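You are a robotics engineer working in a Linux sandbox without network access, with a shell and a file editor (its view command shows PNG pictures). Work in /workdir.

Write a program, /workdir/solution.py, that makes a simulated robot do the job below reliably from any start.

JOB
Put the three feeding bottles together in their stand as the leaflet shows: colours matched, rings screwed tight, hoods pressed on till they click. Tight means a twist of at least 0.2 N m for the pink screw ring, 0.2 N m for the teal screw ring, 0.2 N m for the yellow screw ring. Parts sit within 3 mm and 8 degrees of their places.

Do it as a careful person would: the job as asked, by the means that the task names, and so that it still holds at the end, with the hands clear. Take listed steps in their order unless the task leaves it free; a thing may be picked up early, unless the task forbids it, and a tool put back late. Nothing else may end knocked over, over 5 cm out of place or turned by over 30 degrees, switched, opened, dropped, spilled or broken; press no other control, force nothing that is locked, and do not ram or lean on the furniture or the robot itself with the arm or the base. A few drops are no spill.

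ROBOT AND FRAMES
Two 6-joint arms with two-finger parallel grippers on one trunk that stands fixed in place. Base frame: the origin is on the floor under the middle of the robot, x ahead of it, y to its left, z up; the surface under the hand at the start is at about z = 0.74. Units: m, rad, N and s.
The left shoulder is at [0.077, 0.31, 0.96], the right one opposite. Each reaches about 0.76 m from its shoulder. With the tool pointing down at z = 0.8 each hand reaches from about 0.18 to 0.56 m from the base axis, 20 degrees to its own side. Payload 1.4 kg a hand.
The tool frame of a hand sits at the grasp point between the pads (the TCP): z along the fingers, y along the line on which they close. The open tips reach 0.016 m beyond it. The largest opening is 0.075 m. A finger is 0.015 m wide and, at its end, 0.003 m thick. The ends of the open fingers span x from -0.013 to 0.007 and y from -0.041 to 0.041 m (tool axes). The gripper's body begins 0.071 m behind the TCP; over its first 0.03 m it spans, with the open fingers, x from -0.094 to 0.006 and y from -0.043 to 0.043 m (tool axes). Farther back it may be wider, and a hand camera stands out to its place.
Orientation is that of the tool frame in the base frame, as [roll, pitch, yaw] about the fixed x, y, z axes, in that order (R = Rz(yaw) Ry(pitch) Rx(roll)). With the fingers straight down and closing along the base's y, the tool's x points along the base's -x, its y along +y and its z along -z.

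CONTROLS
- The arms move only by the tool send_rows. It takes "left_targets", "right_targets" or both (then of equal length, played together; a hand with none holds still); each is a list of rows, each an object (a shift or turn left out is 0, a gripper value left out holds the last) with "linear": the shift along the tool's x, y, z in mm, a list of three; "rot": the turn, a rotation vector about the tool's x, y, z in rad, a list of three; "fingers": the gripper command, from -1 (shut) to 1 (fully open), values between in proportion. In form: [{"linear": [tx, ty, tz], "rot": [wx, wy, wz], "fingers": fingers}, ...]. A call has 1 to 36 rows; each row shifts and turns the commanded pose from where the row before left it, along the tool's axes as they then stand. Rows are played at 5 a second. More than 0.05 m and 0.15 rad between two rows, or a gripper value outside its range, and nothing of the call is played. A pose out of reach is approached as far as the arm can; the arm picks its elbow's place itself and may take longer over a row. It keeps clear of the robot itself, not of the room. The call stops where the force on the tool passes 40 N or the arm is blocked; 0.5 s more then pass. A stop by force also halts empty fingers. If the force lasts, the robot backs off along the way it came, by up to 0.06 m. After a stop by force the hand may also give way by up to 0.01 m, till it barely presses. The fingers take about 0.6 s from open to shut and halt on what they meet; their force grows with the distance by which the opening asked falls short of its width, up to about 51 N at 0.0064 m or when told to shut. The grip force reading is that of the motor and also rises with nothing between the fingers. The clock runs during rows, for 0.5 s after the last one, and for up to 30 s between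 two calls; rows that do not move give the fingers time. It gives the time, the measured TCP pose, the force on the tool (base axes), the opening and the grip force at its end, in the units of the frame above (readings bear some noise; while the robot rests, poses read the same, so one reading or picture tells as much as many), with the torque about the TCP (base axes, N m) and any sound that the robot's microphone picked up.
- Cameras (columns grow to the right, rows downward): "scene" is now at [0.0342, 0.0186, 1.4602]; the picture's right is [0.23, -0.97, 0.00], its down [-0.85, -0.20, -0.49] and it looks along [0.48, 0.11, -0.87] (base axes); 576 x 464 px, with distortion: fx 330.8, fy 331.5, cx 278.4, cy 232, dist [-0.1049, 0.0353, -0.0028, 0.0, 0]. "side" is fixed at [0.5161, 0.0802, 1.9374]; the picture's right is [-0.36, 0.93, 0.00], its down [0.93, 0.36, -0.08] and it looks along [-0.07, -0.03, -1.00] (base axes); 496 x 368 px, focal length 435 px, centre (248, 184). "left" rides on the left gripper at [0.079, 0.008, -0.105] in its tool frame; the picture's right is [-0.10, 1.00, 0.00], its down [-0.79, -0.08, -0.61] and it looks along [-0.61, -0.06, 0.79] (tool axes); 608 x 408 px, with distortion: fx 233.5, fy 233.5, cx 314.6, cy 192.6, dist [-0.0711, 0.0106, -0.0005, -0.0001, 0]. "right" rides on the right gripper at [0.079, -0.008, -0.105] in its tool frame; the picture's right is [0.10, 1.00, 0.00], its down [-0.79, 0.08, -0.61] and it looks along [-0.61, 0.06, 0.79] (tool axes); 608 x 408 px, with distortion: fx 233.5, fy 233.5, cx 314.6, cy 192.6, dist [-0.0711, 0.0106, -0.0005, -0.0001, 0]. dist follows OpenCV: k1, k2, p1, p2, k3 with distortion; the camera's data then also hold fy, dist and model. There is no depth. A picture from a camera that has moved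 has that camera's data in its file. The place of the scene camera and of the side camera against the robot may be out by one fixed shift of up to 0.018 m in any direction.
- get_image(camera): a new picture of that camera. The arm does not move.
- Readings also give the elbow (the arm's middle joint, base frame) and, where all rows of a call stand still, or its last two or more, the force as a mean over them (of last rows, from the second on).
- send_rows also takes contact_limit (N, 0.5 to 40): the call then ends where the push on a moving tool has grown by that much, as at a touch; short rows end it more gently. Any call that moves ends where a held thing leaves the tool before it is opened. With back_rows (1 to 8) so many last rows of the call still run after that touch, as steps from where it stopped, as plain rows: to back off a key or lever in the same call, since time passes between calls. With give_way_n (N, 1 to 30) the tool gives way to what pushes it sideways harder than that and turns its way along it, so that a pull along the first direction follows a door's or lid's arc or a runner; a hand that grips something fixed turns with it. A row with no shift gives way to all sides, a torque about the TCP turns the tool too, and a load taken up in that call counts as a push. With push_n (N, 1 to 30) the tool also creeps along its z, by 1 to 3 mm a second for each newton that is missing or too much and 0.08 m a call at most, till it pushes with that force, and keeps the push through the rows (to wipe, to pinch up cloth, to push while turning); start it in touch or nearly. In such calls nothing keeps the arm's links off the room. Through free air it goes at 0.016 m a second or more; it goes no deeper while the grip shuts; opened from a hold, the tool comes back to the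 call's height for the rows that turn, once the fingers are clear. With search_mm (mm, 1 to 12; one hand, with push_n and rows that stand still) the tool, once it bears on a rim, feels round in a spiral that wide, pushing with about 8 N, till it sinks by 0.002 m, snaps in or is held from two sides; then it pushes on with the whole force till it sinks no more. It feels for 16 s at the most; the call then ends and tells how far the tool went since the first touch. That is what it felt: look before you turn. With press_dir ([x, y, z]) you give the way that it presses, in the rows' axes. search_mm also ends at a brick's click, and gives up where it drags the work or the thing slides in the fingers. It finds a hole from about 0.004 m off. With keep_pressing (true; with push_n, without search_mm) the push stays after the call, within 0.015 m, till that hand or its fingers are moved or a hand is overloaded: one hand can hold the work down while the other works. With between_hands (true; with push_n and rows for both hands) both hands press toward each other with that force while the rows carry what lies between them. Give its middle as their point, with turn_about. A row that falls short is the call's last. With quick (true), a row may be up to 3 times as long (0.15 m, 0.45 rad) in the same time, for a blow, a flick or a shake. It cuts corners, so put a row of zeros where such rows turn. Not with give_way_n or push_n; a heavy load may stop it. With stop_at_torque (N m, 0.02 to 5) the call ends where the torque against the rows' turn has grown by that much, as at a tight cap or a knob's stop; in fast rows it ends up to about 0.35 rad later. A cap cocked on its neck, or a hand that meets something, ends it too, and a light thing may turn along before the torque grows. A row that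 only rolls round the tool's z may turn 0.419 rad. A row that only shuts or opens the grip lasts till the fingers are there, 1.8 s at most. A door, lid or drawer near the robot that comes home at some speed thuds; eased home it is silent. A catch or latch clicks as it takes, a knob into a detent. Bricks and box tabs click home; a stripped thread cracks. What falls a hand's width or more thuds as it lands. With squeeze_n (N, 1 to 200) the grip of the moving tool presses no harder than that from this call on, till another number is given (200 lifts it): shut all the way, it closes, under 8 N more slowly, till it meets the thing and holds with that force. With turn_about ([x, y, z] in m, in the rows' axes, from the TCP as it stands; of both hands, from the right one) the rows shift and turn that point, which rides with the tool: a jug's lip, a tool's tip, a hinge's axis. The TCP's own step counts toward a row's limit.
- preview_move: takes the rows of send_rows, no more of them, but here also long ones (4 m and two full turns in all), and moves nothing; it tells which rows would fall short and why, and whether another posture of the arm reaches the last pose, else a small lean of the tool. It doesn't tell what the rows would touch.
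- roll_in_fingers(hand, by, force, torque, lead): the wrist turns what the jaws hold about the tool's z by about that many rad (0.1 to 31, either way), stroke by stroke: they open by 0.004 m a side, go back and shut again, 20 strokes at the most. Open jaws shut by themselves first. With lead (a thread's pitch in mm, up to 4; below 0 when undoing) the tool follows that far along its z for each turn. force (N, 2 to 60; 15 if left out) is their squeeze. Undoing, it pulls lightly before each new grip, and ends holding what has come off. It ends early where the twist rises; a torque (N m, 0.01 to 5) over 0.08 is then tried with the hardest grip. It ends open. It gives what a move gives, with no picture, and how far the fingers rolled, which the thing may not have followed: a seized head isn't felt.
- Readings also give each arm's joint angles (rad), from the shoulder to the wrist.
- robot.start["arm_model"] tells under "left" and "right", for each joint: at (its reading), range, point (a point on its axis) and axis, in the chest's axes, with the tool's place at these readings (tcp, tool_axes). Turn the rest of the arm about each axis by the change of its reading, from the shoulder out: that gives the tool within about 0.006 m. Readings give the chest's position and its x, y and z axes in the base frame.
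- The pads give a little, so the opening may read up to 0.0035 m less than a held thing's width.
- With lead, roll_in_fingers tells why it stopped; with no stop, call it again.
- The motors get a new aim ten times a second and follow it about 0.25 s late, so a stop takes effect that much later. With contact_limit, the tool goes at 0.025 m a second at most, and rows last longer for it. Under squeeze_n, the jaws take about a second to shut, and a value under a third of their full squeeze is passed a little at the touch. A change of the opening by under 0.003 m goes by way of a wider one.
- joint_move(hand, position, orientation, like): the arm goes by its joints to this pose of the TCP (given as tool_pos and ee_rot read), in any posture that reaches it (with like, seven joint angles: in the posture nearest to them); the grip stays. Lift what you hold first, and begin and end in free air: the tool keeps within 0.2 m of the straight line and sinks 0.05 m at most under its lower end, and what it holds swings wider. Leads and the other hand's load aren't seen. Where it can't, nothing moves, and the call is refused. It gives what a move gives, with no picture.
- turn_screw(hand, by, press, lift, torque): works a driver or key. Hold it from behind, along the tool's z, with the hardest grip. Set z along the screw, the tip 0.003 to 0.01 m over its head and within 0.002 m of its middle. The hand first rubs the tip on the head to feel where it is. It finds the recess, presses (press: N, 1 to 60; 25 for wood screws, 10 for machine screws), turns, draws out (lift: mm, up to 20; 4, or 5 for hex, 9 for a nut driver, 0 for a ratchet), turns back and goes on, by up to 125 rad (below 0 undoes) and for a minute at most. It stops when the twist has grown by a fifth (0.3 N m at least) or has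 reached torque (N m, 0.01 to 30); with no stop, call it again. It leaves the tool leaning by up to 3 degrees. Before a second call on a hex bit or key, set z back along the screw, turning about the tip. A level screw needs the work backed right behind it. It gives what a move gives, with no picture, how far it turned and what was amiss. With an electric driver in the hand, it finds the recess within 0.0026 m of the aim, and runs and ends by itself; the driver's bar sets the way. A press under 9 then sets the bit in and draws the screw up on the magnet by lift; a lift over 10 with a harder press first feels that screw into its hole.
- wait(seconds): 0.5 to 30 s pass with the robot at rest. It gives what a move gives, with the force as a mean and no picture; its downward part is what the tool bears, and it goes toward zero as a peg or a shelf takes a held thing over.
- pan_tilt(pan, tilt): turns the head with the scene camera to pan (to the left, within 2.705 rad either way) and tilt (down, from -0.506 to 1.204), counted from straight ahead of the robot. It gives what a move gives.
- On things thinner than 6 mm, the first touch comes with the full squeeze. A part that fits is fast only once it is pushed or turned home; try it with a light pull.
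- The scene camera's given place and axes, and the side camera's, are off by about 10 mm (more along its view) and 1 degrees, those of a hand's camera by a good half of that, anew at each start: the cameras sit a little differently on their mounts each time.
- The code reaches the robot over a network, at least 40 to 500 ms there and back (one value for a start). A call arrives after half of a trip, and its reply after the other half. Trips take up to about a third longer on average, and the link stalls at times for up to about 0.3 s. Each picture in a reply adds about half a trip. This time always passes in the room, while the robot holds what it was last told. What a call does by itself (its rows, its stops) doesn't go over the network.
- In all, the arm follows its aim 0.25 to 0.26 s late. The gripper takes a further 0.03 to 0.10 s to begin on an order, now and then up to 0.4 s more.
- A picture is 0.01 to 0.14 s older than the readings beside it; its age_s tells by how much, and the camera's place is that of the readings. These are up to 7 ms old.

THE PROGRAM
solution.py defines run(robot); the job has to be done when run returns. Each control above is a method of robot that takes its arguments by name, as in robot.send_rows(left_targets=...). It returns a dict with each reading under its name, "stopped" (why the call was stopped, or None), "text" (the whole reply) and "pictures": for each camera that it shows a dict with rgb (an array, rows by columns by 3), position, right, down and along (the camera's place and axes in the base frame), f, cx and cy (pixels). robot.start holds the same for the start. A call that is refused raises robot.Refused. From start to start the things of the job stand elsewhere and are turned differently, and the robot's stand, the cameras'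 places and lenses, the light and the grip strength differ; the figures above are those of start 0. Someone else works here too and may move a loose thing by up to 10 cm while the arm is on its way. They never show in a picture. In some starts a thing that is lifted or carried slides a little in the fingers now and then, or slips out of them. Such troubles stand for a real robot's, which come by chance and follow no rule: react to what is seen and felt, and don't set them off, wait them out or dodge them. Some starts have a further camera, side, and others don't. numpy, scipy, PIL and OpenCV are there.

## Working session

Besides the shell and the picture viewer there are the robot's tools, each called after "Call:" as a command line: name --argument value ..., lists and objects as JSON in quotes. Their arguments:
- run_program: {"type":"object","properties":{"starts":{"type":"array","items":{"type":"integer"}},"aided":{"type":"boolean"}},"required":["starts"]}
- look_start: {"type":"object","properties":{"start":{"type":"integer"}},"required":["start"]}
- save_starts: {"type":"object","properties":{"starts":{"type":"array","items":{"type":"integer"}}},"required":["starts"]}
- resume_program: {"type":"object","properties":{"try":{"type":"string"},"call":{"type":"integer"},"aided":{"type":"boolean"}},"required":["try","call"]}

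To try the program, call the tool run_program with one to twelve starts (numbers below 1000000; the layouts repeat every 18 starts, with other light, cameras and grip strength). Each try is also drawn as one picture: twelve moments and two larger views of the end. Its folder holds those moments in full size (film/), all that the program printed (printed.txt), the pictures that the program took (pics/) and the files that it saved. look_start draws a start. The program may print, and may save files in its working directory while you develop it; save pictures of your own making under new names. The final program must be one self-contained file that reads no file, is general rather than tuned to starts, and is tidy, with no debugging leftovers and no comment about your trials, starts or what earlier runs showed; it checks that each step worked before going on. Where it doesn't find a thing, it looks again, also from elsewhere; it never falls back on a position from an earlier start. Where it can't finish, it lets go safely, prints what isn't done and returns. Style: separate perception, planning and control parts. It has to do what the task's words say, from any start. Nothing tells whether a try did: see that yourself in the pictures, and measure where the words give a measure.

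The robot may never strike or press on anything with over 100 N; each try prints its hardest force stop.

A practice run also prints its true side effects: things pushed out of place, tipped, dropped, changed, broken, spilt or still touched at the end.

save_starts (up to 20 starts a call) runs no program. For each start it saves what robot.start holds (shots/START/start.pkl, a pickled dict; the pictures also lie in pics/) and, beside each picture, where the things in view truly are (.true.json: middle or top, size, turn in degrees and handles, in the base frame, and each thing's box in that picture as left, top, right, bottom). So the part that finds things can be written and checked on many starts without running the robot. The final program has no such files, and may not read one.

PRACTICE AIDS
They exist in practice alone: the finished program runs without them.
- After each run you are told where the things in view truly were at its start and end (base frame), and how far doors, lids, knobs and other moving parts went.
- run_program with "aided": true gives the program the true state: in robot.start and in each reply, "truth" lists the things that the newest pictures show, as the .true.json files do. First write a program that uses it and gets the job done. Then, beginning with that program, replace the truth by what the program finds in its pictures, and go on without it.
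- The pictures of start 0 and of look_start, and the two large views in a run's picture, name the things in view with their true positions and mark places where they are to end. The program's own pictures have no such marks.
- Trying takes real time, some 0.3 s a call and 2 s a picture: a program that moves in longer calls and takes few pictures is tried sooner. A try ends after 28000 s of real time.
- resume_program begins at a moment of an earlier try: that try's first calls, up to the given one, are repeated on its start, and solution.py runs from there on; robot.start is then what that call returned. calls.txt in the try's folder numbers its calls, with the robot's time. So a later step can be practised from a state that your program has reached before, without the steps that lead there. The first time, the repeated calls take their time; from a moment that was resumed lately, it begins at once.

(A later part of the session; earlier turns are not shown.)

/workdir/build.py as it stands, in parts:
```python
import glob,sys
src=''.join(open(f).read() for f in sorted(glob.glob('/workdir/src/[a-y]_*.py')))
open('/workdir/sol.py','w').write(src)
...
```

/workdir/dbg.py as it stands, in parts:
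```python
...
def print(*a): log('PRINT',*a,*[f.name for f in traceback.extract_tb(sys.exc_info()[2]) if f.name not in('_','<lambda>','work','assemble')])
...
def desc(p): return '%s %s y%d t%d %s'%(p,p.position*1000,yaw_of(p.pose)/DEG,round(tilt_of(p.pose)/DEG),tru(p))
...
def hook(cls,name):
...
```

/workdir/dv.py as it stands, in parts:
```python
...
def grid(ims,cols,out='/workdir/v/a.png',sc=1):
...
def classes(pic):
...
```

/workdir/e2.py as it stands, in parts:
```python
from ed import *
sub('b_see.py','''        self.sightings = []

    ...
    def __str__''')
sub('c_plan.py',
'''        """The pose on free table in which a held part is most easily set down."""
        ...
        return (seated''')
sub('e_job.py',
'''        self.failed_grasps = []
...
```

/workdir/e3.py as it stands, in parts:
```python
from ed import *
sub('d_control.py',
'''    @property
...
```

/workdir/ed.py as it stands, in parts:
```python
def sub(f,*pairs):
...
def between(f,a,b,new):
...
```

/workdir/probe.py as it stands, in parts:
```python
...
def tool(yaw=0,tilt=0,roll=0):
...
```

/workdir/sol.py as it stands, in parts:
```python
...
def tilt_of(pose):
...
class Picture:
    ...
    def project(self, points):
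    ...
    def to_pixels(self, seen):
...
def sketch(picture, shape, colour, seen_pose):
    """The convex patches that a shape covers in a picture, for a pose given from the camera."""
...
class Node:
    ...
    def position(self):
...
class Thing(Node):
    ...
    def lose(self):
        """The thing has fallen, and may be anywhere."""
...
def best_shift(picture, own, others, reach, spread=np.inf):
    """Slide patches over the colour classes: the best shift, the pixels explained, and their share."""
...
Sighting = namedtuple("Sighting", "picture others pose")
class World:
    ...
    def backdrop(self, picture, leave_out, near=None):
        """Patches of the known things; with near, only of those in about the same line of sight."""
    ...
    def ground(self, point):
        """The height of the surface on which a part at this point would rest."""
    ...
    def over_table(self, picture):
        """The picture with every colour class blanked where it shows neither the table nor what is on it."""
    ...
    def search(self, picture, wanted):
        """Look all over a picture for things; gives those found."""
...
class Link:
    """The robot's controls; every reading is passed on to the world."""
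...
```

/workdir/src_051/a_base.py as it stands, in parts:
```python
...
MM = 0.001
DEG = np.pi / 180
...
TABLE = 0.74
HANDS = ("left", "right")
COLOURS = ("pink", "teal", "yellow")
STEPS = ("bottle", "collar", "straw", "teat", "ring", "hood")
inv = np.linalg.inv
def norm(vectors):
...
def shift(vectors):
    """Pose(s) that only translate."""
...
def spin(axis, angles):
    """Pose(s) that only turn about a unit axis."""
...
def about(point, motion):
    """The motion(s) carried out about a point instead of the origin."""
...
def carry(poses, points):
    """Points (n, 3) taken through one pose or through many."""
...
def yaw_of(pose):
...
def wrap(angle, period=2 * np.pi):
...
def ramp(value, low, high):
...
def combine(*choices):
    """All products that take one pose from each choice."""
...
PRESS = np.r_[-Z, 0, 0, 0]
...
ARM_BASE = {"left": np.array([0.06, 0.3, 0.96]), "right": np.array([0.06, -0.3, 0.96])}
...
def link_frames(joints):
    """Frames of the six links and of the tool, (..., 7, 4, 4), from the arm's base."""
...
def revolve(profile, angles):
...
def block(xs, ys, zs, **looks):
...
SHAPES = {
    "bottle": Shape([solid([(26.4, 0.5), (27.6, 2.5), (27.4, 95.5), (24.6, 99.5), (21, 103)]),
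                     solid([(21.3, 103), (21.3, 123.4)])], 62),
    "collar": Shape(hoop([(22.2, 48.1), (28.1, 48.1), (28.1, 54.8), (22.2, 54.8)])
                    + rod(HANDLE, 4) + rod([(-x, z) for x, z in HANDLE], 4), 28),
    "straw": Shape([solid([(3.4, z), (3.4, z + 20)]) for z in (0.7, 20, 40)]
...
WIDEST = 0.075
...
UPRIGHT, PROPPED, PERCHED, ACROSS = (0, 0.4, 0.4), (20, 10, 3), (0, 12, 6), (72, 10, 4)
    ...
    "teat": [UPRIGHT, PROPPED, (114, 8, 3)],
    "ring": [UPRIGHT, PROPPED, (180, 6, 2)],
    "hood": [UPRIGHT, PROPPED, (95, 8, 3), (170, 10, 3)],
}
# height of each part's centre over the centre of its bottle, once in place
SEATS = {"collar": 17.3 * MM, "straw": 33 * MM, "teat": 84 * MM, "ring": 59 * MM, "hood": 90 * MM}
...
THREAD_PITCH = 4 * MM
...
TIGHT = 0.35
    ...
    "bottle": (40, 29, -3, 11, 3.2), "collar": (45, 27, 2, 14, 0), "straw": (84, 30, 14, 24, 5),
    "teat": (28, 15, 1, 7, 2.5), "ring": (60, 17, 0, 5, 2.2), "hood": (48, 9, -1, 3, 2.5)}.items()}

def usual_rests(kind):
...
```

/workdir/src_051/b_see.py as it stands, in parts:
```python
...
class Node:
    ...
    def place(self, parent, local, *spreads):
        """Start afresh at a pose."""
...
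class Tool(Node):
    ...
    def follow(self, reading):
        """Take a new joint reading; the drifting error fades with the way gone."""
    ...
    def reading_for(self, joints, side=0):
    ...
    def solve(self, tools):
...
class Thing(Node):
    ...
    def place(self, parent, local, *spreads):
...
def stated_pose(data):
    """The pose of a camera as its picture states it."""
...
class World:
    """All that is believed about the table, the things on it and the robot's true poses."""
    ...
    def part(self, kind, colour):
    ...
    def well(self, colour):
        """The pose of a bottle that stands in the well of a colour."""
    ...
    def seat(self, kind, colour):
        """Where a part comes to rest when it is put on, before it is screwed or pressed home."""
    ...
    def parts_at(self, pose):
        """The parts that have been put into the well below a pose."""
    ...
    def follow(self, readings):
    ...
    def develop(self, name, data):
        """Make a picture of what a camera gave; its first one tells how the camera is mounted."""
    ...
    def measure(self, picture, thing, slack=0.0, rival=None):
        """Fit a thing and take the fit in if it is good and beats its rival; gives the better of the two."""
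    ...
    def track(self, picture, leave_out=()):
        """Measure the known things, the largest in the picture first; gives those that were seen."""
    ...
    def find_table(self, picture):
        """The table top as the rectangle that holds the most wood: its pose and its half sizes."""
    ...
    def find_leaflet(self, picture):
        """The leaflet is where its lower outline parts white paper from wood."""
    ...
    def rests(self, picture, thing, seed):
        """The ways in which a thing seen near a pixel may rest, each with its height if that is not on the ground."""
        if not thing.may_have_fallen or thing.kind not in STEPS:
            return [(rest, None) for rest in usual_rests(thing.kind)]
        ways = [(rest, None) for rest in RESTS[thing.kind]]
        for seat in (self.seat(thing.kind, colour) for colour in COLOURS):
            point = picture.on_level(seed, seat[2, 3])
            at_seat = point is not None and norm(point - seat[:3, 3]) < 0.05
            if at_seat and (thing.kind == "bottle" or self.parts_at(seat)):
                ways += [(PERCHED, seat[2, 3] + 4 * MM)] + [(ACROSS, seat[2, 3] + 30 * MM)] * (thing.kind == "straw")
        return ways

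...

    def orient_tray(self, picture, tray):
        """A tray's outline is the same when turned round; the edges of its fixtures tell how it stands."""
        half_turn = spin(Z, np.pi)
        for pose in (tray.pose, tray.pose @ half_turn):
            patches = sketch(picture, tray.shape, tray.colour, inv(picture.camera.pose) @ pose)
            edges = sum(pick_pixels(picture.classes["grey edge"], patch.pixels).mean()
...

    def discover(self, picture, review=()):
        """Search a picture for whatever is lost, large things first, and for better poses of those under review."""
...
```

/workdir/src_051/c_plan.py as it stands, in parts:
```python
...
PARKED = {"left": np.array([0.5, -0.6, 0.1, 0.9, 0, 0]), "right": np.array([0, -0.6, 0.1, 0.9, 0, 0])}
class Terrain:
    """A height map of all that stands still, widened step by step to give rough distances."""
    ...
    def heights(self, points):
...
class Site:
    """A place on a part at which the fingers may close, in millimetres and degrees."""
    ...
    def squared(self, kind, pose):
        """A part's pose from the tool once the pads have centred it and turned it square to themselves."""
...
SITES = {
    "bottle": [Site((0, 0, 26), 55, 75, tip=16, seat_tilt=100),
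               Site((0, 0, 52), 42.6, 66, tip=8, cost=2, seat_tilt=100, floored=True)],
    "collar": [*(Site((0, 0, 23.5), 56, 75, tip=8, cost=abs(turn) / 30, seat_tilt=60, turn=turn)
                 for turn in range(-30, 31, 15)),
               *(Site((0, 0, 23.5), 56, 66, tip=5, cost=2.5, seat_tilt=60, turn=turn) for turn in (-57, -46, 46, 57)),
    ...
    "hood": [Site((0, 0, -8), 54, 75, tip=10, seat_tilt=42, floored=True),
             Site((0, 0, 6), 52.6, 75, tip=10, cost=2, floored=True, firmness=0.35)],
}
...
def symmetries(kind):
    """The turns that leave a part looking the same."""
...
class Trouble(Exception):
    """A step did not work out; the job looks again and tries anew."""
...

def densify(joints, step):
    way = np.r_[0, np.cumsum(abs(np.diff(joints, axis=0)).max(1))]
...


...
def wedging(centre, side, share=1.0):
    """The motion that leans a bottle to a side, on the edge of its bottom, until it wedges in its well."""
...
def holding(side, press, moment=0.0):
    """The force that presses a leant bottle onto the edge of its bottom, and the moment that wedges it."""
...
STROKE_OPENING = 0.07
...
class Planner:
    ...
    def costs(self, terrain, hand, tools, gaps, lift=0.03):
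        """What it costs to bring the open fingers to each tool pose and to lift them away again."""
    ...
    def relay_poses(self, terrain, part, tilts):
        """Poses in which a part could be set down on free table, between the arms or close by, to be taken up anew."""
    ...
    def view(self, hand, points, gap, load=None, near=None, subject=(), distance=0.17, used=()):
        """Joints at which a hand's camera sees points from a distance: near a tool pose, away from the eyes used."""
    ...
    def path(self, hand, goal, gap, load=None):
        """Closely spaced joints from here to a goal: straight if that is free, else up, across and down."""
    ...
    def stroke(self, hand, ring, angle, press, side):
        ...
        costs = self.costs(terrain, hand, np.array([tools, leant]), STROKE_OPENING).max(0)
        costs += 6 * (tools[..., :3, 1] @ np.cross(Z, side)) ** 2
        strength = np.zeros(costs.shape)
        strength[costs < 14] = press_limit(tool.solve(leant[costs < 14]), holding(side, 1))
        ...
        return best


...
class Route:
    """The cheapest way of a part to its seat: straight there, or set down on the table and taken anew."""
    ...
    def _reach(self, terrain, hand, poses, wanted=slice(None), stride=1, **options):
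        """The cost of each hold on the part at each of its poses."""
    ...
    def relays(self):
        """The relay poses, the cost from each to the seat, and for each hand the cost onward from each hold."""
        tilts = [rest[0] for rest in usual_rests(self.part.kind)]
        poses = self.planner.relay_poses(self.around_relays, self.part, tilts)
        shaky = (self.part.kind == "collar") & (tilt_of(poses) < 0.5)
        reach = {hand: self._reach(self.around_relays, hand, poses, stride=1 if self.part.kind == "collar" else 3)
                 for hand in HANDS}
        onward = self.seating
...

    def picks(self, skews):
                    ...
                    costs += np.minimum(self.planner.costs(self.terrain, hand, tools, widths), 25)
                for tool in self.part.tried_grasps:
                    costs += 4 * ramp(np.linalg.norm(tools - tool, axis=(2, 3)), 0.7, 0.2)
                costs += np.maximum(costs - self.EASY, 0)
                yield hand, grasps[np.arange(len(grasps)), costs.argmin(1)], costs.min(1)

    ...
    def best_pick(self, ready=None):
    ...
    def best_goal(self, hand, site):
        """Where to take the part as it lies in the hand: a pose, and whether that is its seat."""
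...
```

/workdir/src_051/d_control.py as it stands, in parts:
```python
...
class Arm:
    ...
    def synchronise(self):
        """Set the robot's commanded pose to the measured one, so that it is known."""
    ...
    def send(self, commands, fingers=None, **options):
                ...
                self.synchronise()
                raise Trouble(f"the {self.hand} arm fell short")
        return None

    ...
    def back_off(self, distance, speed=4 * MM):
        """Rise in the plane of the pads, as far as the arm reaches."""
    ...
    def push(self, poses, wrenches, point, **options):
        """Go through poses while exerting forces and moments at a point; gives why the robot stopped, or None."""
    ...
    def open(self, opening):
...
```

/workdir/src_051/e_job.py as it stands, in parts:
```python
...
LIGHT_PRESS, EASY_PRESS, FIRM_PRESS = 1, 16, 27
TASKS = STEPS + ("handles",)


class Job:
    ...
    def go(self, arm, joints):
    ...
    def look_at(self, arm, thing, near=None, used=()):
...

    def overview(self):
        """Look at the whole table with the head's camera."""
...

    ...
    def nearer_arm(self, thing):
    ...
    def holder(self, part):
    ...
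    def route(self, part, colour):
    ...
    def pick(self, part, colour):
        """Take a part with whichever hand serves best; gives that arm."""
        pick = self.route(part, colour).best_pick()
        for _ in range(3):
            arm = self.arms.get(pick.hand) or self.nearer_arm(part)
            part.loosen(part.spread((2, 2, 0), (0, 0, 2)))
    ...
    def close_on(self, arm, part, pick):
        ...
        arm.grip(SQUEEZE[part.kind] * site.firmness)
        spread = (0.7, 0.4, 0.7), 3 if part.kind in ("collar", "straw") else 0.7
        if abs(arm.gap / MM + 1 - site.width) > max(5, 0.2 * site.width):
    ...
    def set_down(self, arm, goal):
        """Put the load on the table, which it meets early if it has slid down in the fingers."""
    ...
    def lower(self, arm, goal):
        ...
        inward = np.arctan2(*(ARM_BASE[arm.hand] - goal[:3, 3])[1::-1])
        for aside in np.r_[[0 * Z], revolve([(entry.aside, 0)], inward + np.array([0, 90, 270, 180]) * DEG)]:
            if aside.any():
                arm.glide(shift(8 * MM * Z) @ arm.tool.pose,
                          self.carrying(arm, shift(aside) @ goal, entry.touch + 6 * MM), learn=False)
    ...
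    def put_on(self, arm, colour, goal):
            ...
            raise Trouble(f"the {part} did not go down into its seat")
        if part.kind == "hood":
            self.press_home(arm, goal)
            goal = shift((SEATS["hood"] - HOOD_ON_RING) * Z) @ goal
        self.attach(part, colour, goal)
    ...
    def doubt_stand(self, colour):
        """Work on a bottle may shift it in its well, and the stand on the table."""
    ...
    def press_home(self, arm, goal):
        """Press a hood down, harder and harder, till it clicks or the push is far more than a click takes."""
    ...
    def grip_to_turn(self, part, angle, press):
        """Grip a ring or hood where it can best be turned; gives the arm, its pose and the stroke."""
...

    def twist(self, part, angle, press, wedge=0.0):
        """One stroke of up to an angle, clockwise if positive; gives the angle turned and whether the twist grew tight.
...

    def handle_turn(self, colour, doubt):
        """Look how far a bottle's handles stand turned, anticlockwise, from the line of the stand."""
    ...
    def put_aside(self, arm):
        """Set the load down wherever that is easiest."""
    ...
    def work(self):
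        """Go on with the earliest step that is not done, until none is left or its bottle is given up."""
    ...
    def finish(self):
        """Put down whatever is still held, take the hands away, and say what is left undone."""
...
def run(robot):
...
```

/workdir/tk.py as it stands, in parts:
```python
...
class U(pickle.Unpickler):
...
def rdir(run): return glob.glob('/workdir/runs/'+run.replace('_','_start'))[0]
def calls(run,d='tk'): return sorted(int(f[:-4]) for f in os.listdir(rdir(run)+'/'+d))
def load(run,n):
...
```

```bash
cd /workdir; cat > /tmp/e1.py <<'EOF'
import sys;sys.path.insert(0,'/workdir')
from ed import *
sub('d_control.py','''                raise Trouble(f"the {self.hand} arm fell short")''','''                return f"the {self.hand} arm fell short"''')
between('e_job.py','    def twist(self','    def handle_turn','''    def turn_gripped(self, part, pose, stroke, sense, pitch, wedge):
        """Press, turn and ease off again; gives the angle turned and why the robot stopped, if it did.

        The bottle is loose in its well. It is pressed down to keep it from turning along; for
        the hard end of the thread it is also leant, so that it wedges against the wall of the well.
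        """
        arm, centre = self.arms[stroke.hand], part.position
        leaning, wrench = stroke.side.any(), holding(stroke.side, stroke.press, wedge)

        def held(turn, lean):
            sunk = pitch * turn / (2 * np.pi)
            return wedging(centre, stroke.side, lean) @ shift(-sunk * Z) @ about(centre, spin(Z, -turn)) @ pose

        shares = np.linspace(0, 1, 6)
        phases = [(lean, 3 * lean * PRESS) for lean in shares if leaning]
        phases += [(1, wrench * share) for share in shares[1:]]
        stopped = arm.push([held(0, lean) for lean, _ in phases], [push for _, push in phases], centre)
        if not stopped:
            turns = np.linspace(0, sense * stroke.angle, 2 + int(stroke.angle / (3 if leaning else 7) / DEG))
            stopped = arm.push([held(turn, 1) for turn in turns], [wrench] * len(turns), centre, stop_at_torque=TIGHT)
        turned = sense * (wrap(-sense * yaw_of(arm.tool.pose @ inv(held(0, 1))) - 2.5) + 2.5)
        arm.push([held(turned, lean) for lean, _ in phases[::-1]] + [held(turned, 0)],
                 [push * (not stopped) for _, push in phases[::-1]] + [0 * PRESS], centre)
        return turned, stopped or ""

    def twist(self, part, angle, press, wedge=0.0):
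        """One stroke of up to an angle, clockwise if positive; gives the angle turned and whether it grew tight."""
        arm, pose, stroke = self.grip_to_turn(part, angle, press)
        try:
            turned, stopped = self.turn_gripped(part, pose, stroke, np.sign(angle),
                                                THREAD_PITCH * (press != LIGHT_PRESS), wedge)
            if "fell short" in stopped:
                part.tried_grasps.append(arm.tool.pose)
        except Trouble:
            arm.synchronise()
            raise
        finally:
            arm.open(STROKE_OPENING)
            arm.back_off(0.022, speed=6 * MM)
            self.doubt_stand(part.colour)
        return turned, "torque" in stopped

''')
sub('c_plan.py','''def densify(joints, step):''','''def tried_before(part, tools):
    """How many times each tool pose, or one much like it, has been tried on a part in vain."""
    return sum(ramp(np.linalg.norm(tools - tool, axis=(-2, -1)), 0.7, 0.2) for tool in part.tried_grasps)


def densify(joints, step):''',
'''        costs += 6 * (tools[..., :3, 1] @ np.cross(Z, side)) ** 2
''','''        costs += 6 * (tools[..., :3, 1] @ np.cross(Z, side)) ** 2 + 6 * tried_before(ring, tools)
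''',
'''                for tool in self.part.tried_grasps:
                    costs += 4 * ramp(np.linalg.norm(tools - tool, axis=(2, 3)), 0.7, 0.2)
''','''                costs += 4 * tried_before(self.part, tools)
''')
sub('a_base.py','"teat": (28, 15, 1, 7, 2.5)','"teat": (28, 15, 1, 4.4, 2.4)')
sub('e_job.py','''        for aside in np.r_[[0 * Z], revolve([(entry.aside, 0)], inward + np.array([0, 90, 270, 180]) * DEG)]:
            if aside.any():
''','''        for attempt, aside in enumerate(carry(spin(Z, inward), entry.aside * ASIDES)):
            if attempt:
''','''TASKS = STEPS + ("handles",)
''','''# where a part is lowered, try after try: toward the shoulder, since a hand that meets a rim slides outward, and across
ASIDES = np.array([(0.3, 0, 0), (0.9, 0, 0), (0.4, 0.7, 0), (0.4, -0.7, 0), (-0.5, 0, 0), (1.4, 0, 0)])
TASKS = STEPS + ("handles",)
''')
sub('b_see.py','''            at_seat = point is not None and norm(point - seat[:3, 3]) < 0.05
            if at_seat and (thing.kind == "bottle" or self.parts_at(seat)):
''','''            its_turn = len(self.parts_at(seat)) == STEPS.index(thing.kind)
            if its_turn and point is not None and norm(point - seat[:3, 3]) < 0.05:
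''')
EOF
python3 /tmp/e1.py; python3 build.py; cat > rp.py <<'EOF'
# replay of a run without hooks
from tk import *
import json
from scipy.spatial.transform import Rotation as Ro
class Replay:
    def __init__(s,run):
        d=rdir(run);s.start=st=pickle.load(open('/workdir/shots/%s/start.pkl'%run.split('_')[1],'rb'))
        s.N=[int(l.split()[0]) for l in open(d+'/calls.txt') if 'get_image' in l]
        s.F=dict(zip(s.N,sorted((f for f in glob.glob(d+'/pics/*.png') if '/000_' not in f),key=lambda f:int(f.split('/')[-1].split('_')[0]))))
        T=lambda h:shift(st[h+'_tool_pos'])@np.block([[Ro.from_euler('xyz',st[h+'_ee_rot']).as_matrix(),np.zeros((3,1))],[0,0,0,1]])
        s.L={h:inv(T(h))@stated_pose(st['pictures'][h]) for h in HANDS};s.R={k:v for k,v in st.items() if k!='pictures'};s.W=World();s.W.follow(s.R)
    def pic(s,n,gap=.075):
        f=s.F[n];h=f[:-4].split('_')[-1];d=json.load(open(f[:-3]+'json'));d['rgb']=cv2.imread(f)[...,::-1].copy()
        for g in HANDS:
            T=stated_pose(d)@inv(s.L[h]) if g==h else shift(ARM_BASE[g])@link_frames(PARKED[g])[-1]
            s.R[g+'_tool_pos']=T[:3,3];s.R[g+'_ee_rot']=Ro.from_matrix(T[:3,:3]).as_euler('xyz');s.R[g+'_finger_gap']=gap
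        s.W.follow(s.R);p=s.W.develop(h,d);p.rgb=d['rgb'];return p
    def survey(s):
        W=s.W;sc=s.pic(s.N[0]);W.find_table(sc);W.find_leaflet(sc);W.discover(sc)
        for n,(h,g) in zip(s.N[1:7],product(HANDS,(.038,.056,.075))): W.measure(s.pic(n,g),W.grippers[h])
        for n in s.N[7:19]: p=s.pic(n);W.track(p);W.discover(p)
        W.find_table(sc);W.find_leaflet(sc)
    def assemble(s,count):
        W=s.W
        for i,p in enumerate(W.parts[:count]):
            c=COLOURS[i%3];par=W.stand if p.kind=='bottle' else W.part('bottle',c)
            pose=W.seat(p.kind,c) if p.kind not in('ring','hood') else shift(SEATS[p.kind]*Z)@W.well(c)
            p.place(par,inv(par.pose)@pose,1,(.3,.3,6));p.times_seen=5
class P(pickle.Pickler):
    def persistent_id(s,o):
        if isinstance(o,Shape):
            for k,v in SHAPES.items():
                if v is o: return ('shape',k)
def get(run):
    r=Replay(run);f='/tmp/rp_%s.pkl'%run
    if not os.path.exists(f): r.survey();P(open(f,'wb')).dump(r.W)
    else: r.W=U(open(f,'rb')).load()
    return r
if __name__=='__main__':
    import sys;r=get(sys.argv[1]);print(r.W.stand.position,[str(t) for t in r.W.things if t.lost])
EOF
(python3 rp.py 052_137 & python3 rp.py 052_139; wait); sed -n 19,60p dv.py; sed -n 36,52p src/b_see.py
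```

```text
[0.5 0.1 0.7] ['white leaflet']
[0.5 0.2 0.7] ['white leaflet']
def overlay(S,W,pic,seen=None,sc=2,grip=True):
    im=cv2.resize(pic.rgb,None,fx=sc,fy=sc,interpolation=cv2.INTER_CUBIC);tc=np.linalg.inv(pic.camera.pose)
    for t in W.things+(list(W.grippers.values()) if grip else []):
        if not t.known: continue
        P=S.sketch(pic,t.shape,t.colour,tc@t.pose)
        for c in {p.colour for p in P}:
            m=np.zeros(im.shape[:2],np.uint8)
            for p in P:
                if p.colour==c: cv2.fillConvexPoly(m,(((p.pixels+.5)*sc-.5)*16).astype(np.int32),1,shift=4)
            im[(m-cv2.erode(m,cv2.getStructuringElement(cv2.MORPH_CROSS,(3,3))))>0]=(0,0,255) if seen is None or t in seen else (255,0,0)
    return im
def classes(pic):
    C=dict(pink=(255,0,150),teal=(0,220,120),yellow=(255,230,0),blue=(0,60,255),white=(255,255,255),grey=(90,90,90),wood=(70,30,0))
    return np.clip(sum(pic.classes[k][...,None]*np.float32(v) for k,v in C.items())-pic.classes['dark'][...,None]*np.float32([60,60,0]),0,255).astype(np.uint8)
def showfit(S,fit,size=(130,100),sc=3):
    pic=fit.picture;u=pic.to_pixels((fit.start@S.small_move(fit.delta))[:3,3]);o=u-(np.array(size)-1)/2
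    im=cv2.resize(cv2.getRectSubPix(pic.rgb,size,tuple(map(float,u))),None,fx=sc,fy=sc,interpolation=cv2.INTER_CUBIC)
    for c,P,px,n in fit._outline():
        e=fit._edges(c,px,n,np.ones(len(px))*1.5)
        for p,d,k in zip(px,n,e):
            cv2.circle(im,tuple((((p-o+.5)*sc-.5)).round().astype(int).tolist()),1,(0,0,255) if np.isnan(k) else (0,160,0) if abs(k)<1 else (255,0,0),-1)
            if abs(k)>=1: cv2.circle(im,tuple((((p+k*d-o+.5)*sc-.5)).round().astype(int).tolist()),1,(0,0,0),-1)
    cv2.putText(im,'%.2f %.2f %.2f %.0f'%(fit.in_view,fit.support,fit.fill,fit.surprise),(2,12),0,.42,(0,0,0),3);cv2.putText(im,'%.2f %.2f %.2f %.0f'%(fit.in_view,fit.support,fit.fill,fit.surprise),(2,12),0,.42,(255,255,255),1)
    return im
class Picture:
    """An undistorted picture with a map from 0 to 1 for each colour class."""

    def __init__(self, data, camera):
        self.camera = camera
        self.focal = data["f"]
        self.centre = np.array([data["cx"], data["cy"]]) + BORDER
        rgb = np.asarray(data["rgb"], np.uint8)
        u, v, self.valid = undistortion(rgb.shape[1], rgb.shape[0], data["f"], data.get("fy", data["f"]),
                                        data["cx"], data["cy"], tuple(data.get("dist", [0] * 5)))
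        rgb = cv2.remap(rgb, u, v, cv2.INTER_CUBIC, borderMode=cv2.BORDER_REPLICATE)
        self.size = np.array(self.valid.shape[::-1])
        smooth = cv2.GaussianBlur(rgb.astype(np.float32), (0, 0), 0.7)
        self.lab = cv2.cvtColor(smooth / 255, cv2.COLOR_RGB2Lab) * np.float32([0.7, 1, 1])
        self.classes = self._classify(*cv2.split(cv2.log(smooth + 6)))
        self.classes["grey edge"] = np.minimum(np.hypot(*np.gradient(self.lab[..., 0])), 2) * self.classes["grey"]
```

```bash
cd /workdir; cat > t62.py <<'EOF'
from rp import *
r=get('052_137');W=r.W;r.assemble(11);t=W.parts[11];t.lose();I=[]
for n in (408,410,412,415,417,419,421,424,426,428,430,432,434,436,438,440,442,445,447,449,451,453,455):
    p=r.pic(n,.058);W.track(p);u=p.project(np.array([[.391,.307,.76]]))[0]
    f=W.search(W.over_table(p),[t]) if t.lost else ()
    print(n,u,bool(f),t.known,t.position*1000,tilt_of(t.pose)/DEG,t.pose[:3,2],t.times_seen,t.misses)
    if (u>0).all() and (u<p.size).all():
        im=(cv2.cvtColor(p.lab/np.float32([.7,1,1]),cv2.COLOR_Lab2RGB)*255).astype(np.uint8)
        a=np.hstack([cv2.getRectSubPix(x,(90,90),tuple(map(float,u))) for x in(im,classes(p))]);cv2.putText(a,str(n),(2,10),0,.35,(255,255,0));I.append(a)
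grid(I,4,sc=2)
EOF
python3 t62.py
```

```text
408 [338.9 -46.8] True True [ 632.9 -132.6  753.3] 114.58344540057992 [ 0.4  0.8 -0.4] 1 0
410 [486.2  51. ] True True [403.  319.6 765.7] 28.671485695465694 [-0.4  0.2  0.9] 1 0
412 [420.3 -39.8] False True [404.2 320.1 765.9] 28.813812868518365 [-0.4  0.2  0.9] 1 0
415 [240.9 270.6] False True [405.  319.6 766.2] 28.94585250956829 [-0.4  0.2  0.9] 2 0
417 [364.1 191.1] False True [405.1 319.8 766.2] 28.936486022166818 [-0.4  0.2  0.9] 1 1
419 [568.9 193.3] True True [400.6 324.3 752.9] 111.72971033153526 [-0.3 -0.9 -0.4] 1 0
421 [380.5 202.1] False True [399.8 324.8 752.3] 112.0711046925143 [-0.3 -0.9 -0.4] 2 0
424 [227.6 174.4] False True [399.8 324.7 752.3] 112.06400825073432 [-0.3 -0.9 -0.4] 1 1
426 [448.6 154.9] False True [399.9 324.7 752.3] 112.06593030132454 [-0.3 -0.9 -0.4] 0 2
428 [362.4  96.6] False True [400.  325.2 752.2] 112.05966325066925 [-0.3 -0.9 -0.4] 0 3
430 [240.9 270.7] False True [399.9 325.2 752.2] 112.05561852261845 [-0.3 -0.9 -0.4] 0 3
432 [236.7 223.2] False True [400.3 324.9 752.2] 112.07539855131947 [-0.3 -0.9 -0.4] 0 4
434 [426.3  63.1] False True [400.9 325.4 752.3] 112.13546593570406 [-0.3 -0.9 -0.4] 0 5
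436 [904.7  68.2] False True [401.2 325.3 752.3] 112.1687157488851 [-0.3 -0.9 -0.4] 0 5
438 [673.3  -6.7] True True [ 911.3 -290.5  765.6] 23.404357399147504 [-0.2 -0.3  0.9] 1 0
440 [804.9 293.2] False True [ 911.  -290.6  765.6] 23.401887057210086 [-0.2 -0.3  0.9] 1 0
442 [549.4 296.1] False True [ 910.4 -290.9  765.5] 23.391962701103402 [-0.2 -0.3  0.9] 0 1
445 [282.1 170.7] False True [ 909.7 -291.4  765.4] 23.375251806634044 [-0.2 -0.3  0.9] 0 2
447 [286.7   6.3] False True [ 909.  -292.   765.3] 23.355450423652098 [-0.2 -0.3  0.9] 0 2
449 [141.9   3.3] False True [ 908.9 -292.1  765.3] 23.354513047361376 [-0.2 -0.3  0.9] 0 2
451 [ 108.7 -353. ] False True [ 908.8 -292.2  765.3] 23.35197541639792 [-0.2 -0.3  0.9] 0 2
453 [-385.7   17.2] False True [ 908.8 -292.2  765.3] 23.351376542726044 [-0.2 -0.3  0.9] 0 2
455 [220.6 190.7] False True [ 908.8 -292.2  765.3] 23.352465468324525 [-0.2 -0.3  0.9] 0 2
```

View /workdir/v/a.png

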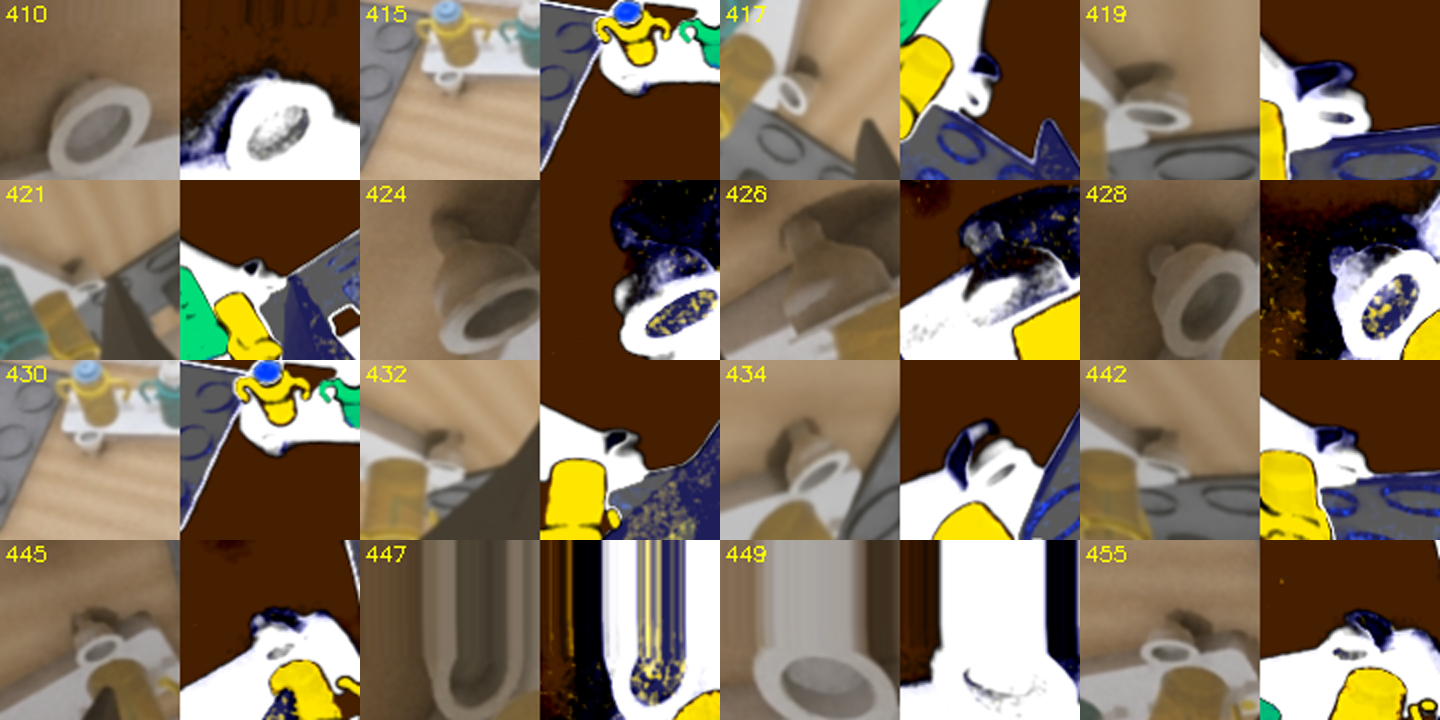

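```bash
cd /workdir; cat > t63.py <<'EOF'
from rp import *
import time
I=[]
for find,views in (((844,846),((921,.075),(923,.075),(925,.075))),((844,846,921,925),((937,.03),(940,.075))),((954,956),((959,.0),(962,.075)))):
    r=get('052_139');W=r.W;W.stand.place(None,shift((.017,-.008,0))@W.stand.pose,(5,5,0),(0,0,2));r.assemble(18);t=W.part('hood','pink');t.lose()
    for n in find: p=r.pic(n);W.track(p);W.discover(p)
    V=[];PP=[]
    for n,g in views:
        p=r.pic(n,g);seen=W.track(p)|W.discover(p,[t]);print(n,t in seen,t.position*1000,t.pose[:3,2]*10)
        V.append(Sighting(p,W.backdrop(p,[t],t),inv(p.camera.pose)))
    H=[];t0=time.time()
    for tilt in (0,20,60,95,120,145,170):
        for yaw in range(0,360 if tilt else 1,20):
            R=spin(Z,yaw*DEG)@spin(X,tilt*DEG);pose=shift(np.r_[t.position[:2],W.ground(t.position)-carry(R,t.shape.points)[:,2].min()])@R
            f=[best_shift(v.picture,sketch(v.picture,t.shape,t.colour,v.pose@pose),v.others,12) for v in V]
            H.append((sum(x[1] for x in f),tilt,yaw,pose,f))
    H.sort(key=lambda h:-h[0]);print(time.time()-t0,[(int(h[0]),*h[1:3]) for h in H[:8]],{k:int(max(h[0] for h in H if h[1]==k)) for k in (0,20,60,95,120,145,170)},H[0][3][:3,2]*10)
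    for v,f in zip(V,H[0][4]):
        p=v.picture;im=(cv2.cvtColor(p.lab/np.float32([.7,1,1]),cv2.COLOR_Lab2RGB)*255).astype(np.uint8);m=np.zeros(im.shape[:2],np.uint8)
        for q in sketch(p,t.shape,t.colour,v.pose@H[0][3]): cv2.fillConvexPoly(m,((q.pixels+f[0])*16).astype(np.int32),1,shift=4)
        e=(m-cv2.erode(m,cv2.getStructuringElement(cv2.MORPH_CROSS,(3,3))))>0;c=classes(p);c[e]=(0,0,255);u=p.to_pixels((v.pose@H[0][3])[:3,3])
        I.append(np.hstack([cv2.getRectSubPix(x,(130,130),tuple(map(float,u))) for x in(im,c)]))
grid(I,3,sc=2)
EOF
python3 t63.py
```

```text
921 False [448.2 322.5 766.7] [-6.1 -7.9 -0.5]
923 True [447.7 322.3 766.7] [-6.3 -7.8 -0.2]
925 False [447.9 322.3 766.8] [-6.3 -7.8 -0.2]
1.6718404293060303 [(16638, 145, 340), (15828, 145, 320), (15637, 170, 340), (15579, 170, 320), (15579, 145, 0), (15511, 170, 0), (15434, 170, 300), (15235, 170, 20)] {0: 13379, 20: 14497, 60: 14999, 95: 14705, 120: 14795, 145: 16638, 170: 15637} [-2.  -5.4 -8.2]
937 False [448.7 322.9 767.6] [-6.3 -7.6  1.4]
940 True [458.4 318.3 765.8] [9.5 3.  0.6]
0.9713840484619141 [(13115, 120, 100), (12043, 120, 80), (12027, 120, 120), (11770, 95, 100), (11681, 145, 100), (11616, 145, 80), (11447, 20, 80), (11381, 20, 60)] {0: 10512, 20: 11447, 60: 11047, 95: 11770, 120: 13115, 145: 11681, 170: 10886} [ 8.5  1.5 -5. ]
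959 True [433.6 247.8 767.5] [-9.9 -1.7 -0.2]
962 True [434.  247.9 767.3] [-9.8 -2.  -0.3]
0.9568173885345459 [(10491, 145, 260), (10180, 145, 240), (10178, 120, 280), (10026, 120, 260), (9963, 145, 280), (9791, 170, 180), (9788, 170, 160), (9736, 170, 200)] {0: 6372, 20: 9694, 60: 9210, 95: 9602, 120: 10178, 145: 10491, 170: 9791} [-5.6  1.  -8.2]
```

View /workdir/v/a.png

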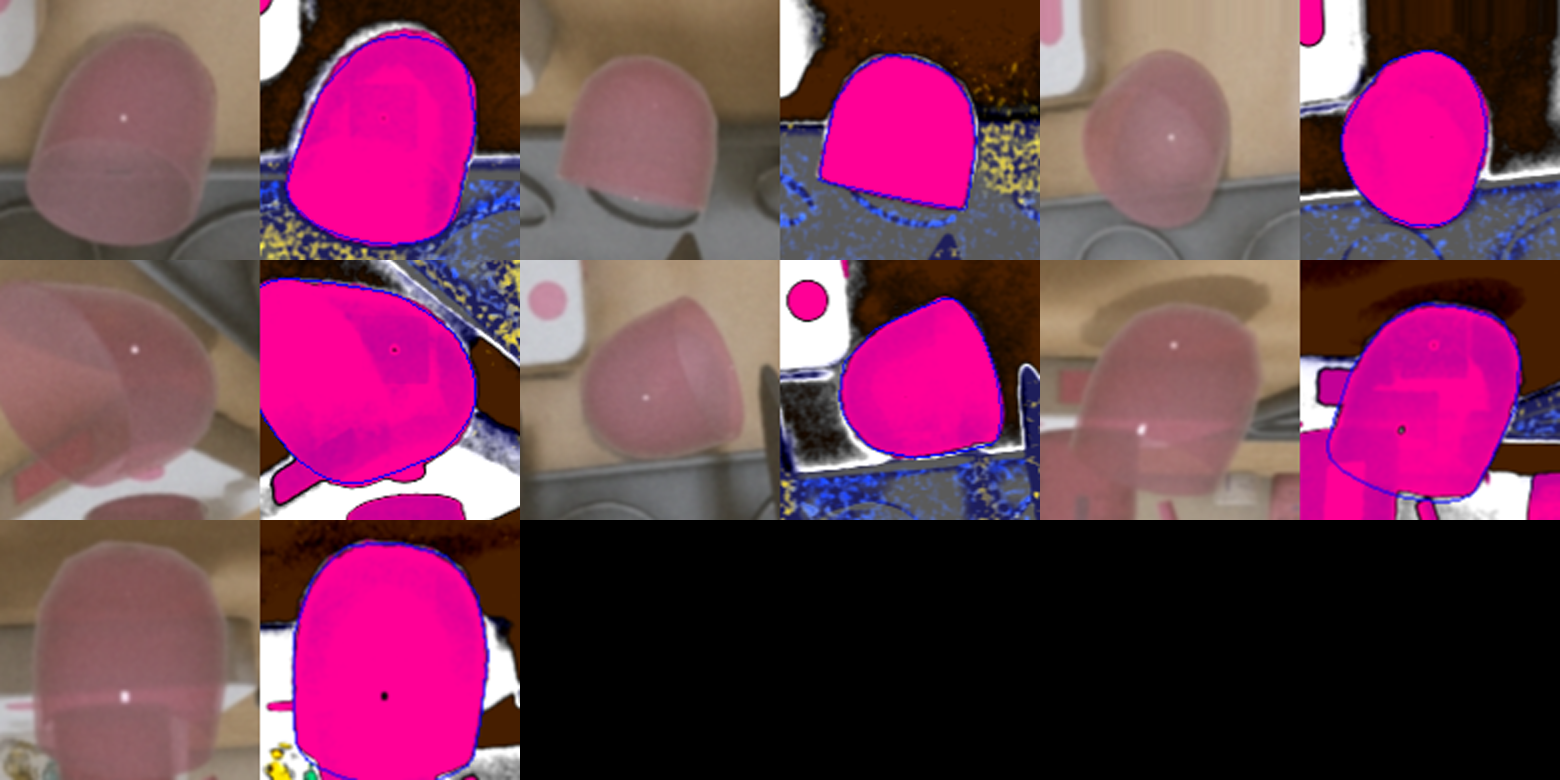

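```bash
cd /workdir; cat > /tmp/e2.py <<'EOF'
import sys;sys.path.insert(0,'/workdir')
from ed import *
sub('a_base.py','"hood": [UPRIGHT, PROPPED, (95, 8, 3), (170, 10, 3)],\n}\n','''"hood": [UPRIGHT, PROPPED, (108, 11, 3), (140, 10, 3), (170, 10, 3)],
}
# a cup-shaped part that has toppled is turned up in stages: tilts from which it tips upright, and at which it lies
STAGES = {"teat": [35, 114], "ring": [50, 88], "hood": [25, 111]}
''')
sub('b_see.py','''    def orient_tray(self''','''    def find_rest(self, part, views):
        """Give a fallen part the tilt and turn that best explain several views; their poses are the base frame's."""
        def resting(tilt, yaw):
            turn = spin(Z, yaw * DEG) @ spin(X, tilt * DEG)
            height = self.ground(part.position) - carry(turn, part.shape.points)[:, 2].min()
            return shift(np.r_[part.position[:2], height]) @ turn

        def explained(pose):
            sketches = [sketch(view.picture, part.shape, part.colour, view.pose @ pose) for view in views]
            return sum(best_shift(view.picture, own, view.others, 14)[1] for view, own in zip(views, sketches) if own)

        upright = resting(0, 0)
        toppled = max((resting(tilt, yaw) for tilt in (20, 90, 112, 138, 160, 177) for yaw in range(0, 360, 15)),
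                      key=explained)
        stands = explained(upright) > 0.98 * explained(toppled)
        _, tilt_spread, height_spread = UPRIGHT if stands else (None, 5, 2)
        part.place(None, upright if stands else toppled, (5, 5, height_spread), tilt_spread)
        self.measure(views[-1].picture, part)
        part.sightings = [view._replace(pose=view.pose @ part.pose) for view in views]

    def orient_tray(self''')
sub('c_plan.py','''             Site((0, 0, 6), 52.6, 75, tip=10, cost=2, floored=True, firmness=0.35)],''','''             Site((0, 0, 6), 52.6, 75, tip=10, cost=2, floored=True, firmness=0.35),
             Site((0, 0, -7), 54, 75, tip=10, cost=12, seat_tilt=100)],''',
'''        tilts = [rest[0] for rest in usual_rests(self.part.kind)]
        poses = self.planner.relay_poses(self.around_relays, self.part, tilts)
        shaky = (self.part.kind == "collar") & (tilt_of(poses) < 0.5)
        reach = {hand: self._reach(self.around_relays, hand, poses, stride=1 if self.part.kind == "collar" else 3)
''','''        kind = self.part.kind
        stages = STAGES.get(kind, []) if tilt_of(self.part.pose) > 45 * DEG else []
        poses = self.planner.relay_poses(self.around_relays, self.part, [rest[0] for rest in usual_rests(kind)] + stages)
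        shaky = tilt_of(poses) > 0.1 if stages else (kind == "collar") & (tilt_of(poses) < 0.5)
        reach = {hand: self._reach(self.around_relays, hand, poses, stride=1 if kind == "collar" else 3)
''')
sub('e_job.py','''    def overview(self):''','''    def study(self, part):
        """Look at a fallen part from three sides, to tell which way up it lies."""
        arm, used, views = self.nearer_arm(part), [], []
        for _ in range(3):
            self.look_at(arm, part, used=used)
            picture = self.link.picture(arm.hand)
            self.world.track(picture, leave_out=[part])
            self.world.discover(picture, [part])
            views.append(Sighting(picture, self.world.backdrop(picture, [part], part), inv(picture.camera.pose)))
            used.append(picture.camera.position)
        self.world.find_rest(part, views)

    def overview(self):''',
'''        """Take a part with whichever hand serves best; gives that arm."""
''','''        """Take a part with whichever hand serves best; gives that arm."""
        if part.may_have_fallen and part.kind in STAGES and not self.world.parts_at(part.pose):
            self.study(part)
''',
'''3 if part.kind in ("collar", "straw") else 0.7''','''3 if part.kind in ("collar", "straw") or tilt_of(part.pose) > 45 * DEG else 0.7''',
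'''        if part.kind == "hood":
            self.press_home(arm, goal)
''','''        if part.kind == "hood" and tilt_of(arm.tool.pose) > 125 * DEG:
            self.press_home(arm, goal)
''')
EOF
python3 /tmp/e2.py; python3 build.py; cat > t64.py <<'EOF'
# kinematic rehearsal of turning up toppled parts
from rp import *
import sys,time
r=get('052_139');W=r.W;rg=np.random.default_rng(int(sys.argv[1]))
for kind,tilt in eval(sys.argv[2]):
    r.assemble(18);k=STEPS.index(kind)
    for p in W.parts[3*k+3:]: p.known=False;p.parent=None
    t=W.parts[3*k];t.lose();PL=Planner(W);TR=Terrain(W)
    while 1:
        xy=rg.uniform((.28,-.3),(.62,.45));
        if (TR.heights(np.r_[xy,0]+revolve([(.025,0),(0,0)],np.arange(8)*np.pi/4))[:,4]<TABLE+.012).all(): break
    yaw=rg.uniform(0,360);R=spin(Z,yaw*DEG)@spin(X,tilt*DEG);out=[];t0=time.time()
    for i in range(5):
        t.place(None,shift(np.r_[xy,W.ground(np.r_[xy,0])-carry(R,t.shape.points)[:,2].min()])@R,1,1)
        if not i: print(kind,tilt,xy*1000,int(yaw),end=': ')
        pk=Route(PL,t,W.seat(kind,'pink')).best_pick()
        if not pk.hand: print('NO PICK');break
        T=t.pose@pk.grasp;tool=W.tools[pk.hand];tool.follow(tool.reading_for(tool.solve(T)));t.place(tool,pk.site.squared(kind,inv(pk.grasp)),1,1)
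        g,fin=Route(PL,t,W.seat(kind,'pink')).best_goal(pk.hand,pk.site);tool.follow(PARKED[pk.hand])
        print('[%s s%s c%.0f t%d i%d -> t%d tool %d]'%(pk.hand[0],SITES[kind].index(pk.site) if pk.site in SITES[kind] else 'P',pk.cost,180-tilt_of(T)/DEG,np.arcsin(T[2,1])/DEG,round(tilt_of(g)/DEG),180-tilt_of(g@inv(t.local))/DEG),end=' ',flush=True)
        if fin: print('SEAT %.0fs'%(time.time()-t0));break
        xy=g[:2,3];tl=tilt_of(g)/DEG;yaw=np.arctan2(g[0,2],-g[1,2]);R=spin(Z,yaw)@spin(X,DEG*(0 if tl<dict(hood=44,teat=55,ring=70)[kind] else min(dict(hood=(111,138,170),teat=(114,),ring=(90,180) if tl<97 else (180,))[kind],key=lambda a:abs(a-tl))))
    else: print('LOOP')
EOF
(timeout 170 python3 t64.py 1 "[('hood',140),('hood',111),('hood',170),('hood',140)]" > /tmp/a.txt 2>&1 & timeout 170 python3 t64.py 2 "[('teat',114),('ring',180),('teat',114),('ring',180)]" > /tmp/b.txt 2>&1; wait); cat /tmp/a.txt; echo; cat /tmp/b.txt
```

```text
hood 140 [386.   17.5] 297: [r s0 c31 t50 i0 -> t111 tool 21] [l s0 c17 t39 i6 -> t25 tool 47] [l s0 c0 t11 i0 -> t0 tool 11] SEAT 28s
hood 111 [419.1 112.2] 9: [l s0 c24 t39 i20 -> t25 tool 53] [l s0 c0 t11 i0 -> t0 tool 11] SEAT 13s
hood 170 [392.1 291.3] 109: [l s0 c40 t52 i1 -> t111 tool 21] [l s0 c18 t39 i0 -> t25 tool 47] [l s0 c0 t11 i0 -> t0 tool 11] SEAT 29s
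hood 140 [ 434.2 -199.5] 145: [r s0 c34 t20 i0 -> t111 tool 9] [l s0 c17 t51 i0 -> t25 tool 35] [l s0 c0 t11 i0 -> t0 tool 11] SEAT 27s

teat 114 [368.9 -76.1] 293: [l s0 c23 t36 i6 -> t35 tool 43] [l s0 c1 t11 i0 -> t0 tool 12] SEAT 9s
ring 180 [311.3 150.1] 262: [l sP c35 t10 i4 -> t120 tool 49] [l sP c35 t29 i1 -> t105 tool 45] [l sP c37 t33 i2 -> t105 tool 41] [l sP c37 t2 i0 -> t120 tool 61] [l sP c35 t15 i-4 -> t120 tool 44] LOOP
teat 114 [ 343.9 -258.6] 98: [r s0 c27 t36 i6 -> t35 tool 43] [l s0 c1 t11 i0 -> t0 tool 11] 
```

```bash
cd /workdir; cat > /tmp/e3.py <<'EOF'
import sys;sys.path.insert(0,'/workdir')
from ed import *
sub('c_plan.py',''',
             Site((0, 0, -7), 54, 75, tip=10, cost=12, seat_tilt=100)],''','],')
sub('e_job.py',' and tilt_of(arm.tool.pose) > 125 * DEG:',':')
sub('a_base.py','"ring": [UPRIGHT, PROPPED, (180, 6, 2)]','"ring": [UPRIGHT, PROPPED, (90, 4, 2), (180, 6, 2)]')
EOF
python3 /tmp/e3.py; python3 build.py dev; cat > x5.py <<'EOF'
_st=int(os.getcwd().split('start')[-1].split('/')[0]) if 'start' in os.getcwd() else -1
def _drop(J,p,tilt):
    W=J.world;c=p.colour if p.colour in COLOURS else 'teal';a=J.pick(p,c);T=Terrain(W)
    P=shift(.06*Z)@combine(J.planner.relay_poses(T,p,[tilt]),symmetries(p.kind)[::2]);k=J.planner.costs(T,a.hand,P@inv(p.local),a.gap)
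    J.go(a,a.tool.solve(P[k.argmin()]@inv(p.local)));a.open(WIDEST);p.lose();p.tried_grasps=[];a.back_off(.05);log('DROPPED',p,P[k.argmin()][:3,3]*1000)
    for i in range(6):
        try:
            if (p.misses>1 or not p.known) and not J.holder(p): J.find([p])
            if not p.known: continue
            a=J.holder(p) or J.pick(p,c);g,fin=J.route(p,c).best_goal(a.hand,a.site);log('GOAL tilt %d'%(tilt_of(g)/DEG),fin,desc(p))
            if fin: log('OK',desc(p));J.put_aside(a);return
            J.set_down(a,g)
        except Trouble as e: print(e)
    for a in J.arms.values():
        if a.load: J.put_aside(a)
@hook(World,'find_rest')
def _(o,s,p,V):
    o(s,p,V);log(' rest',desc(p),_F[p].good,'%.2f'%_F[p].support);_ov(s,V[-1].picture,s.things)
def _run(robot):
    J=Job(robot);W=J.world
    if _st==136:
        J.done={(k,c) for k in TASKS for c in('teal','yellow')};cnt=[0];o=J.link.call
        def call(c,**k):
            r=o(c,**k);cnt[0]+='stop_at_torque' in k
            if cnt[0]==2 and 'stop_at_torque' in k: r=dict(r);r['fake out of reach']=1;log('FAKE')
            return r
        Link.call=lambda s,c,**k:call(c,**k)
        J.work();J.finish()
    elif _st==137:
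        CFG['until']='ring';J.work()
    else:
        J.survey();near=lambda k:min((p for p in W.parts if p.kind==k and p.known),key=lambda p:norm(p.position-(.35,0,.75)))
        for p,t in ([(W.part('hood','pink'),100),(near('teat'),100)] if _st==138 else [(W.part('hood','yellow'),100),(near('teat'),100)]):
            if _S['n']<220:
                try: _drop(J,p,t)
                except Trouble as e: print(e)
EOF
echo '{"tries":8,"calls":520,"exp":"x5.py"}' > cfg.json
```

```text
(no output)
```

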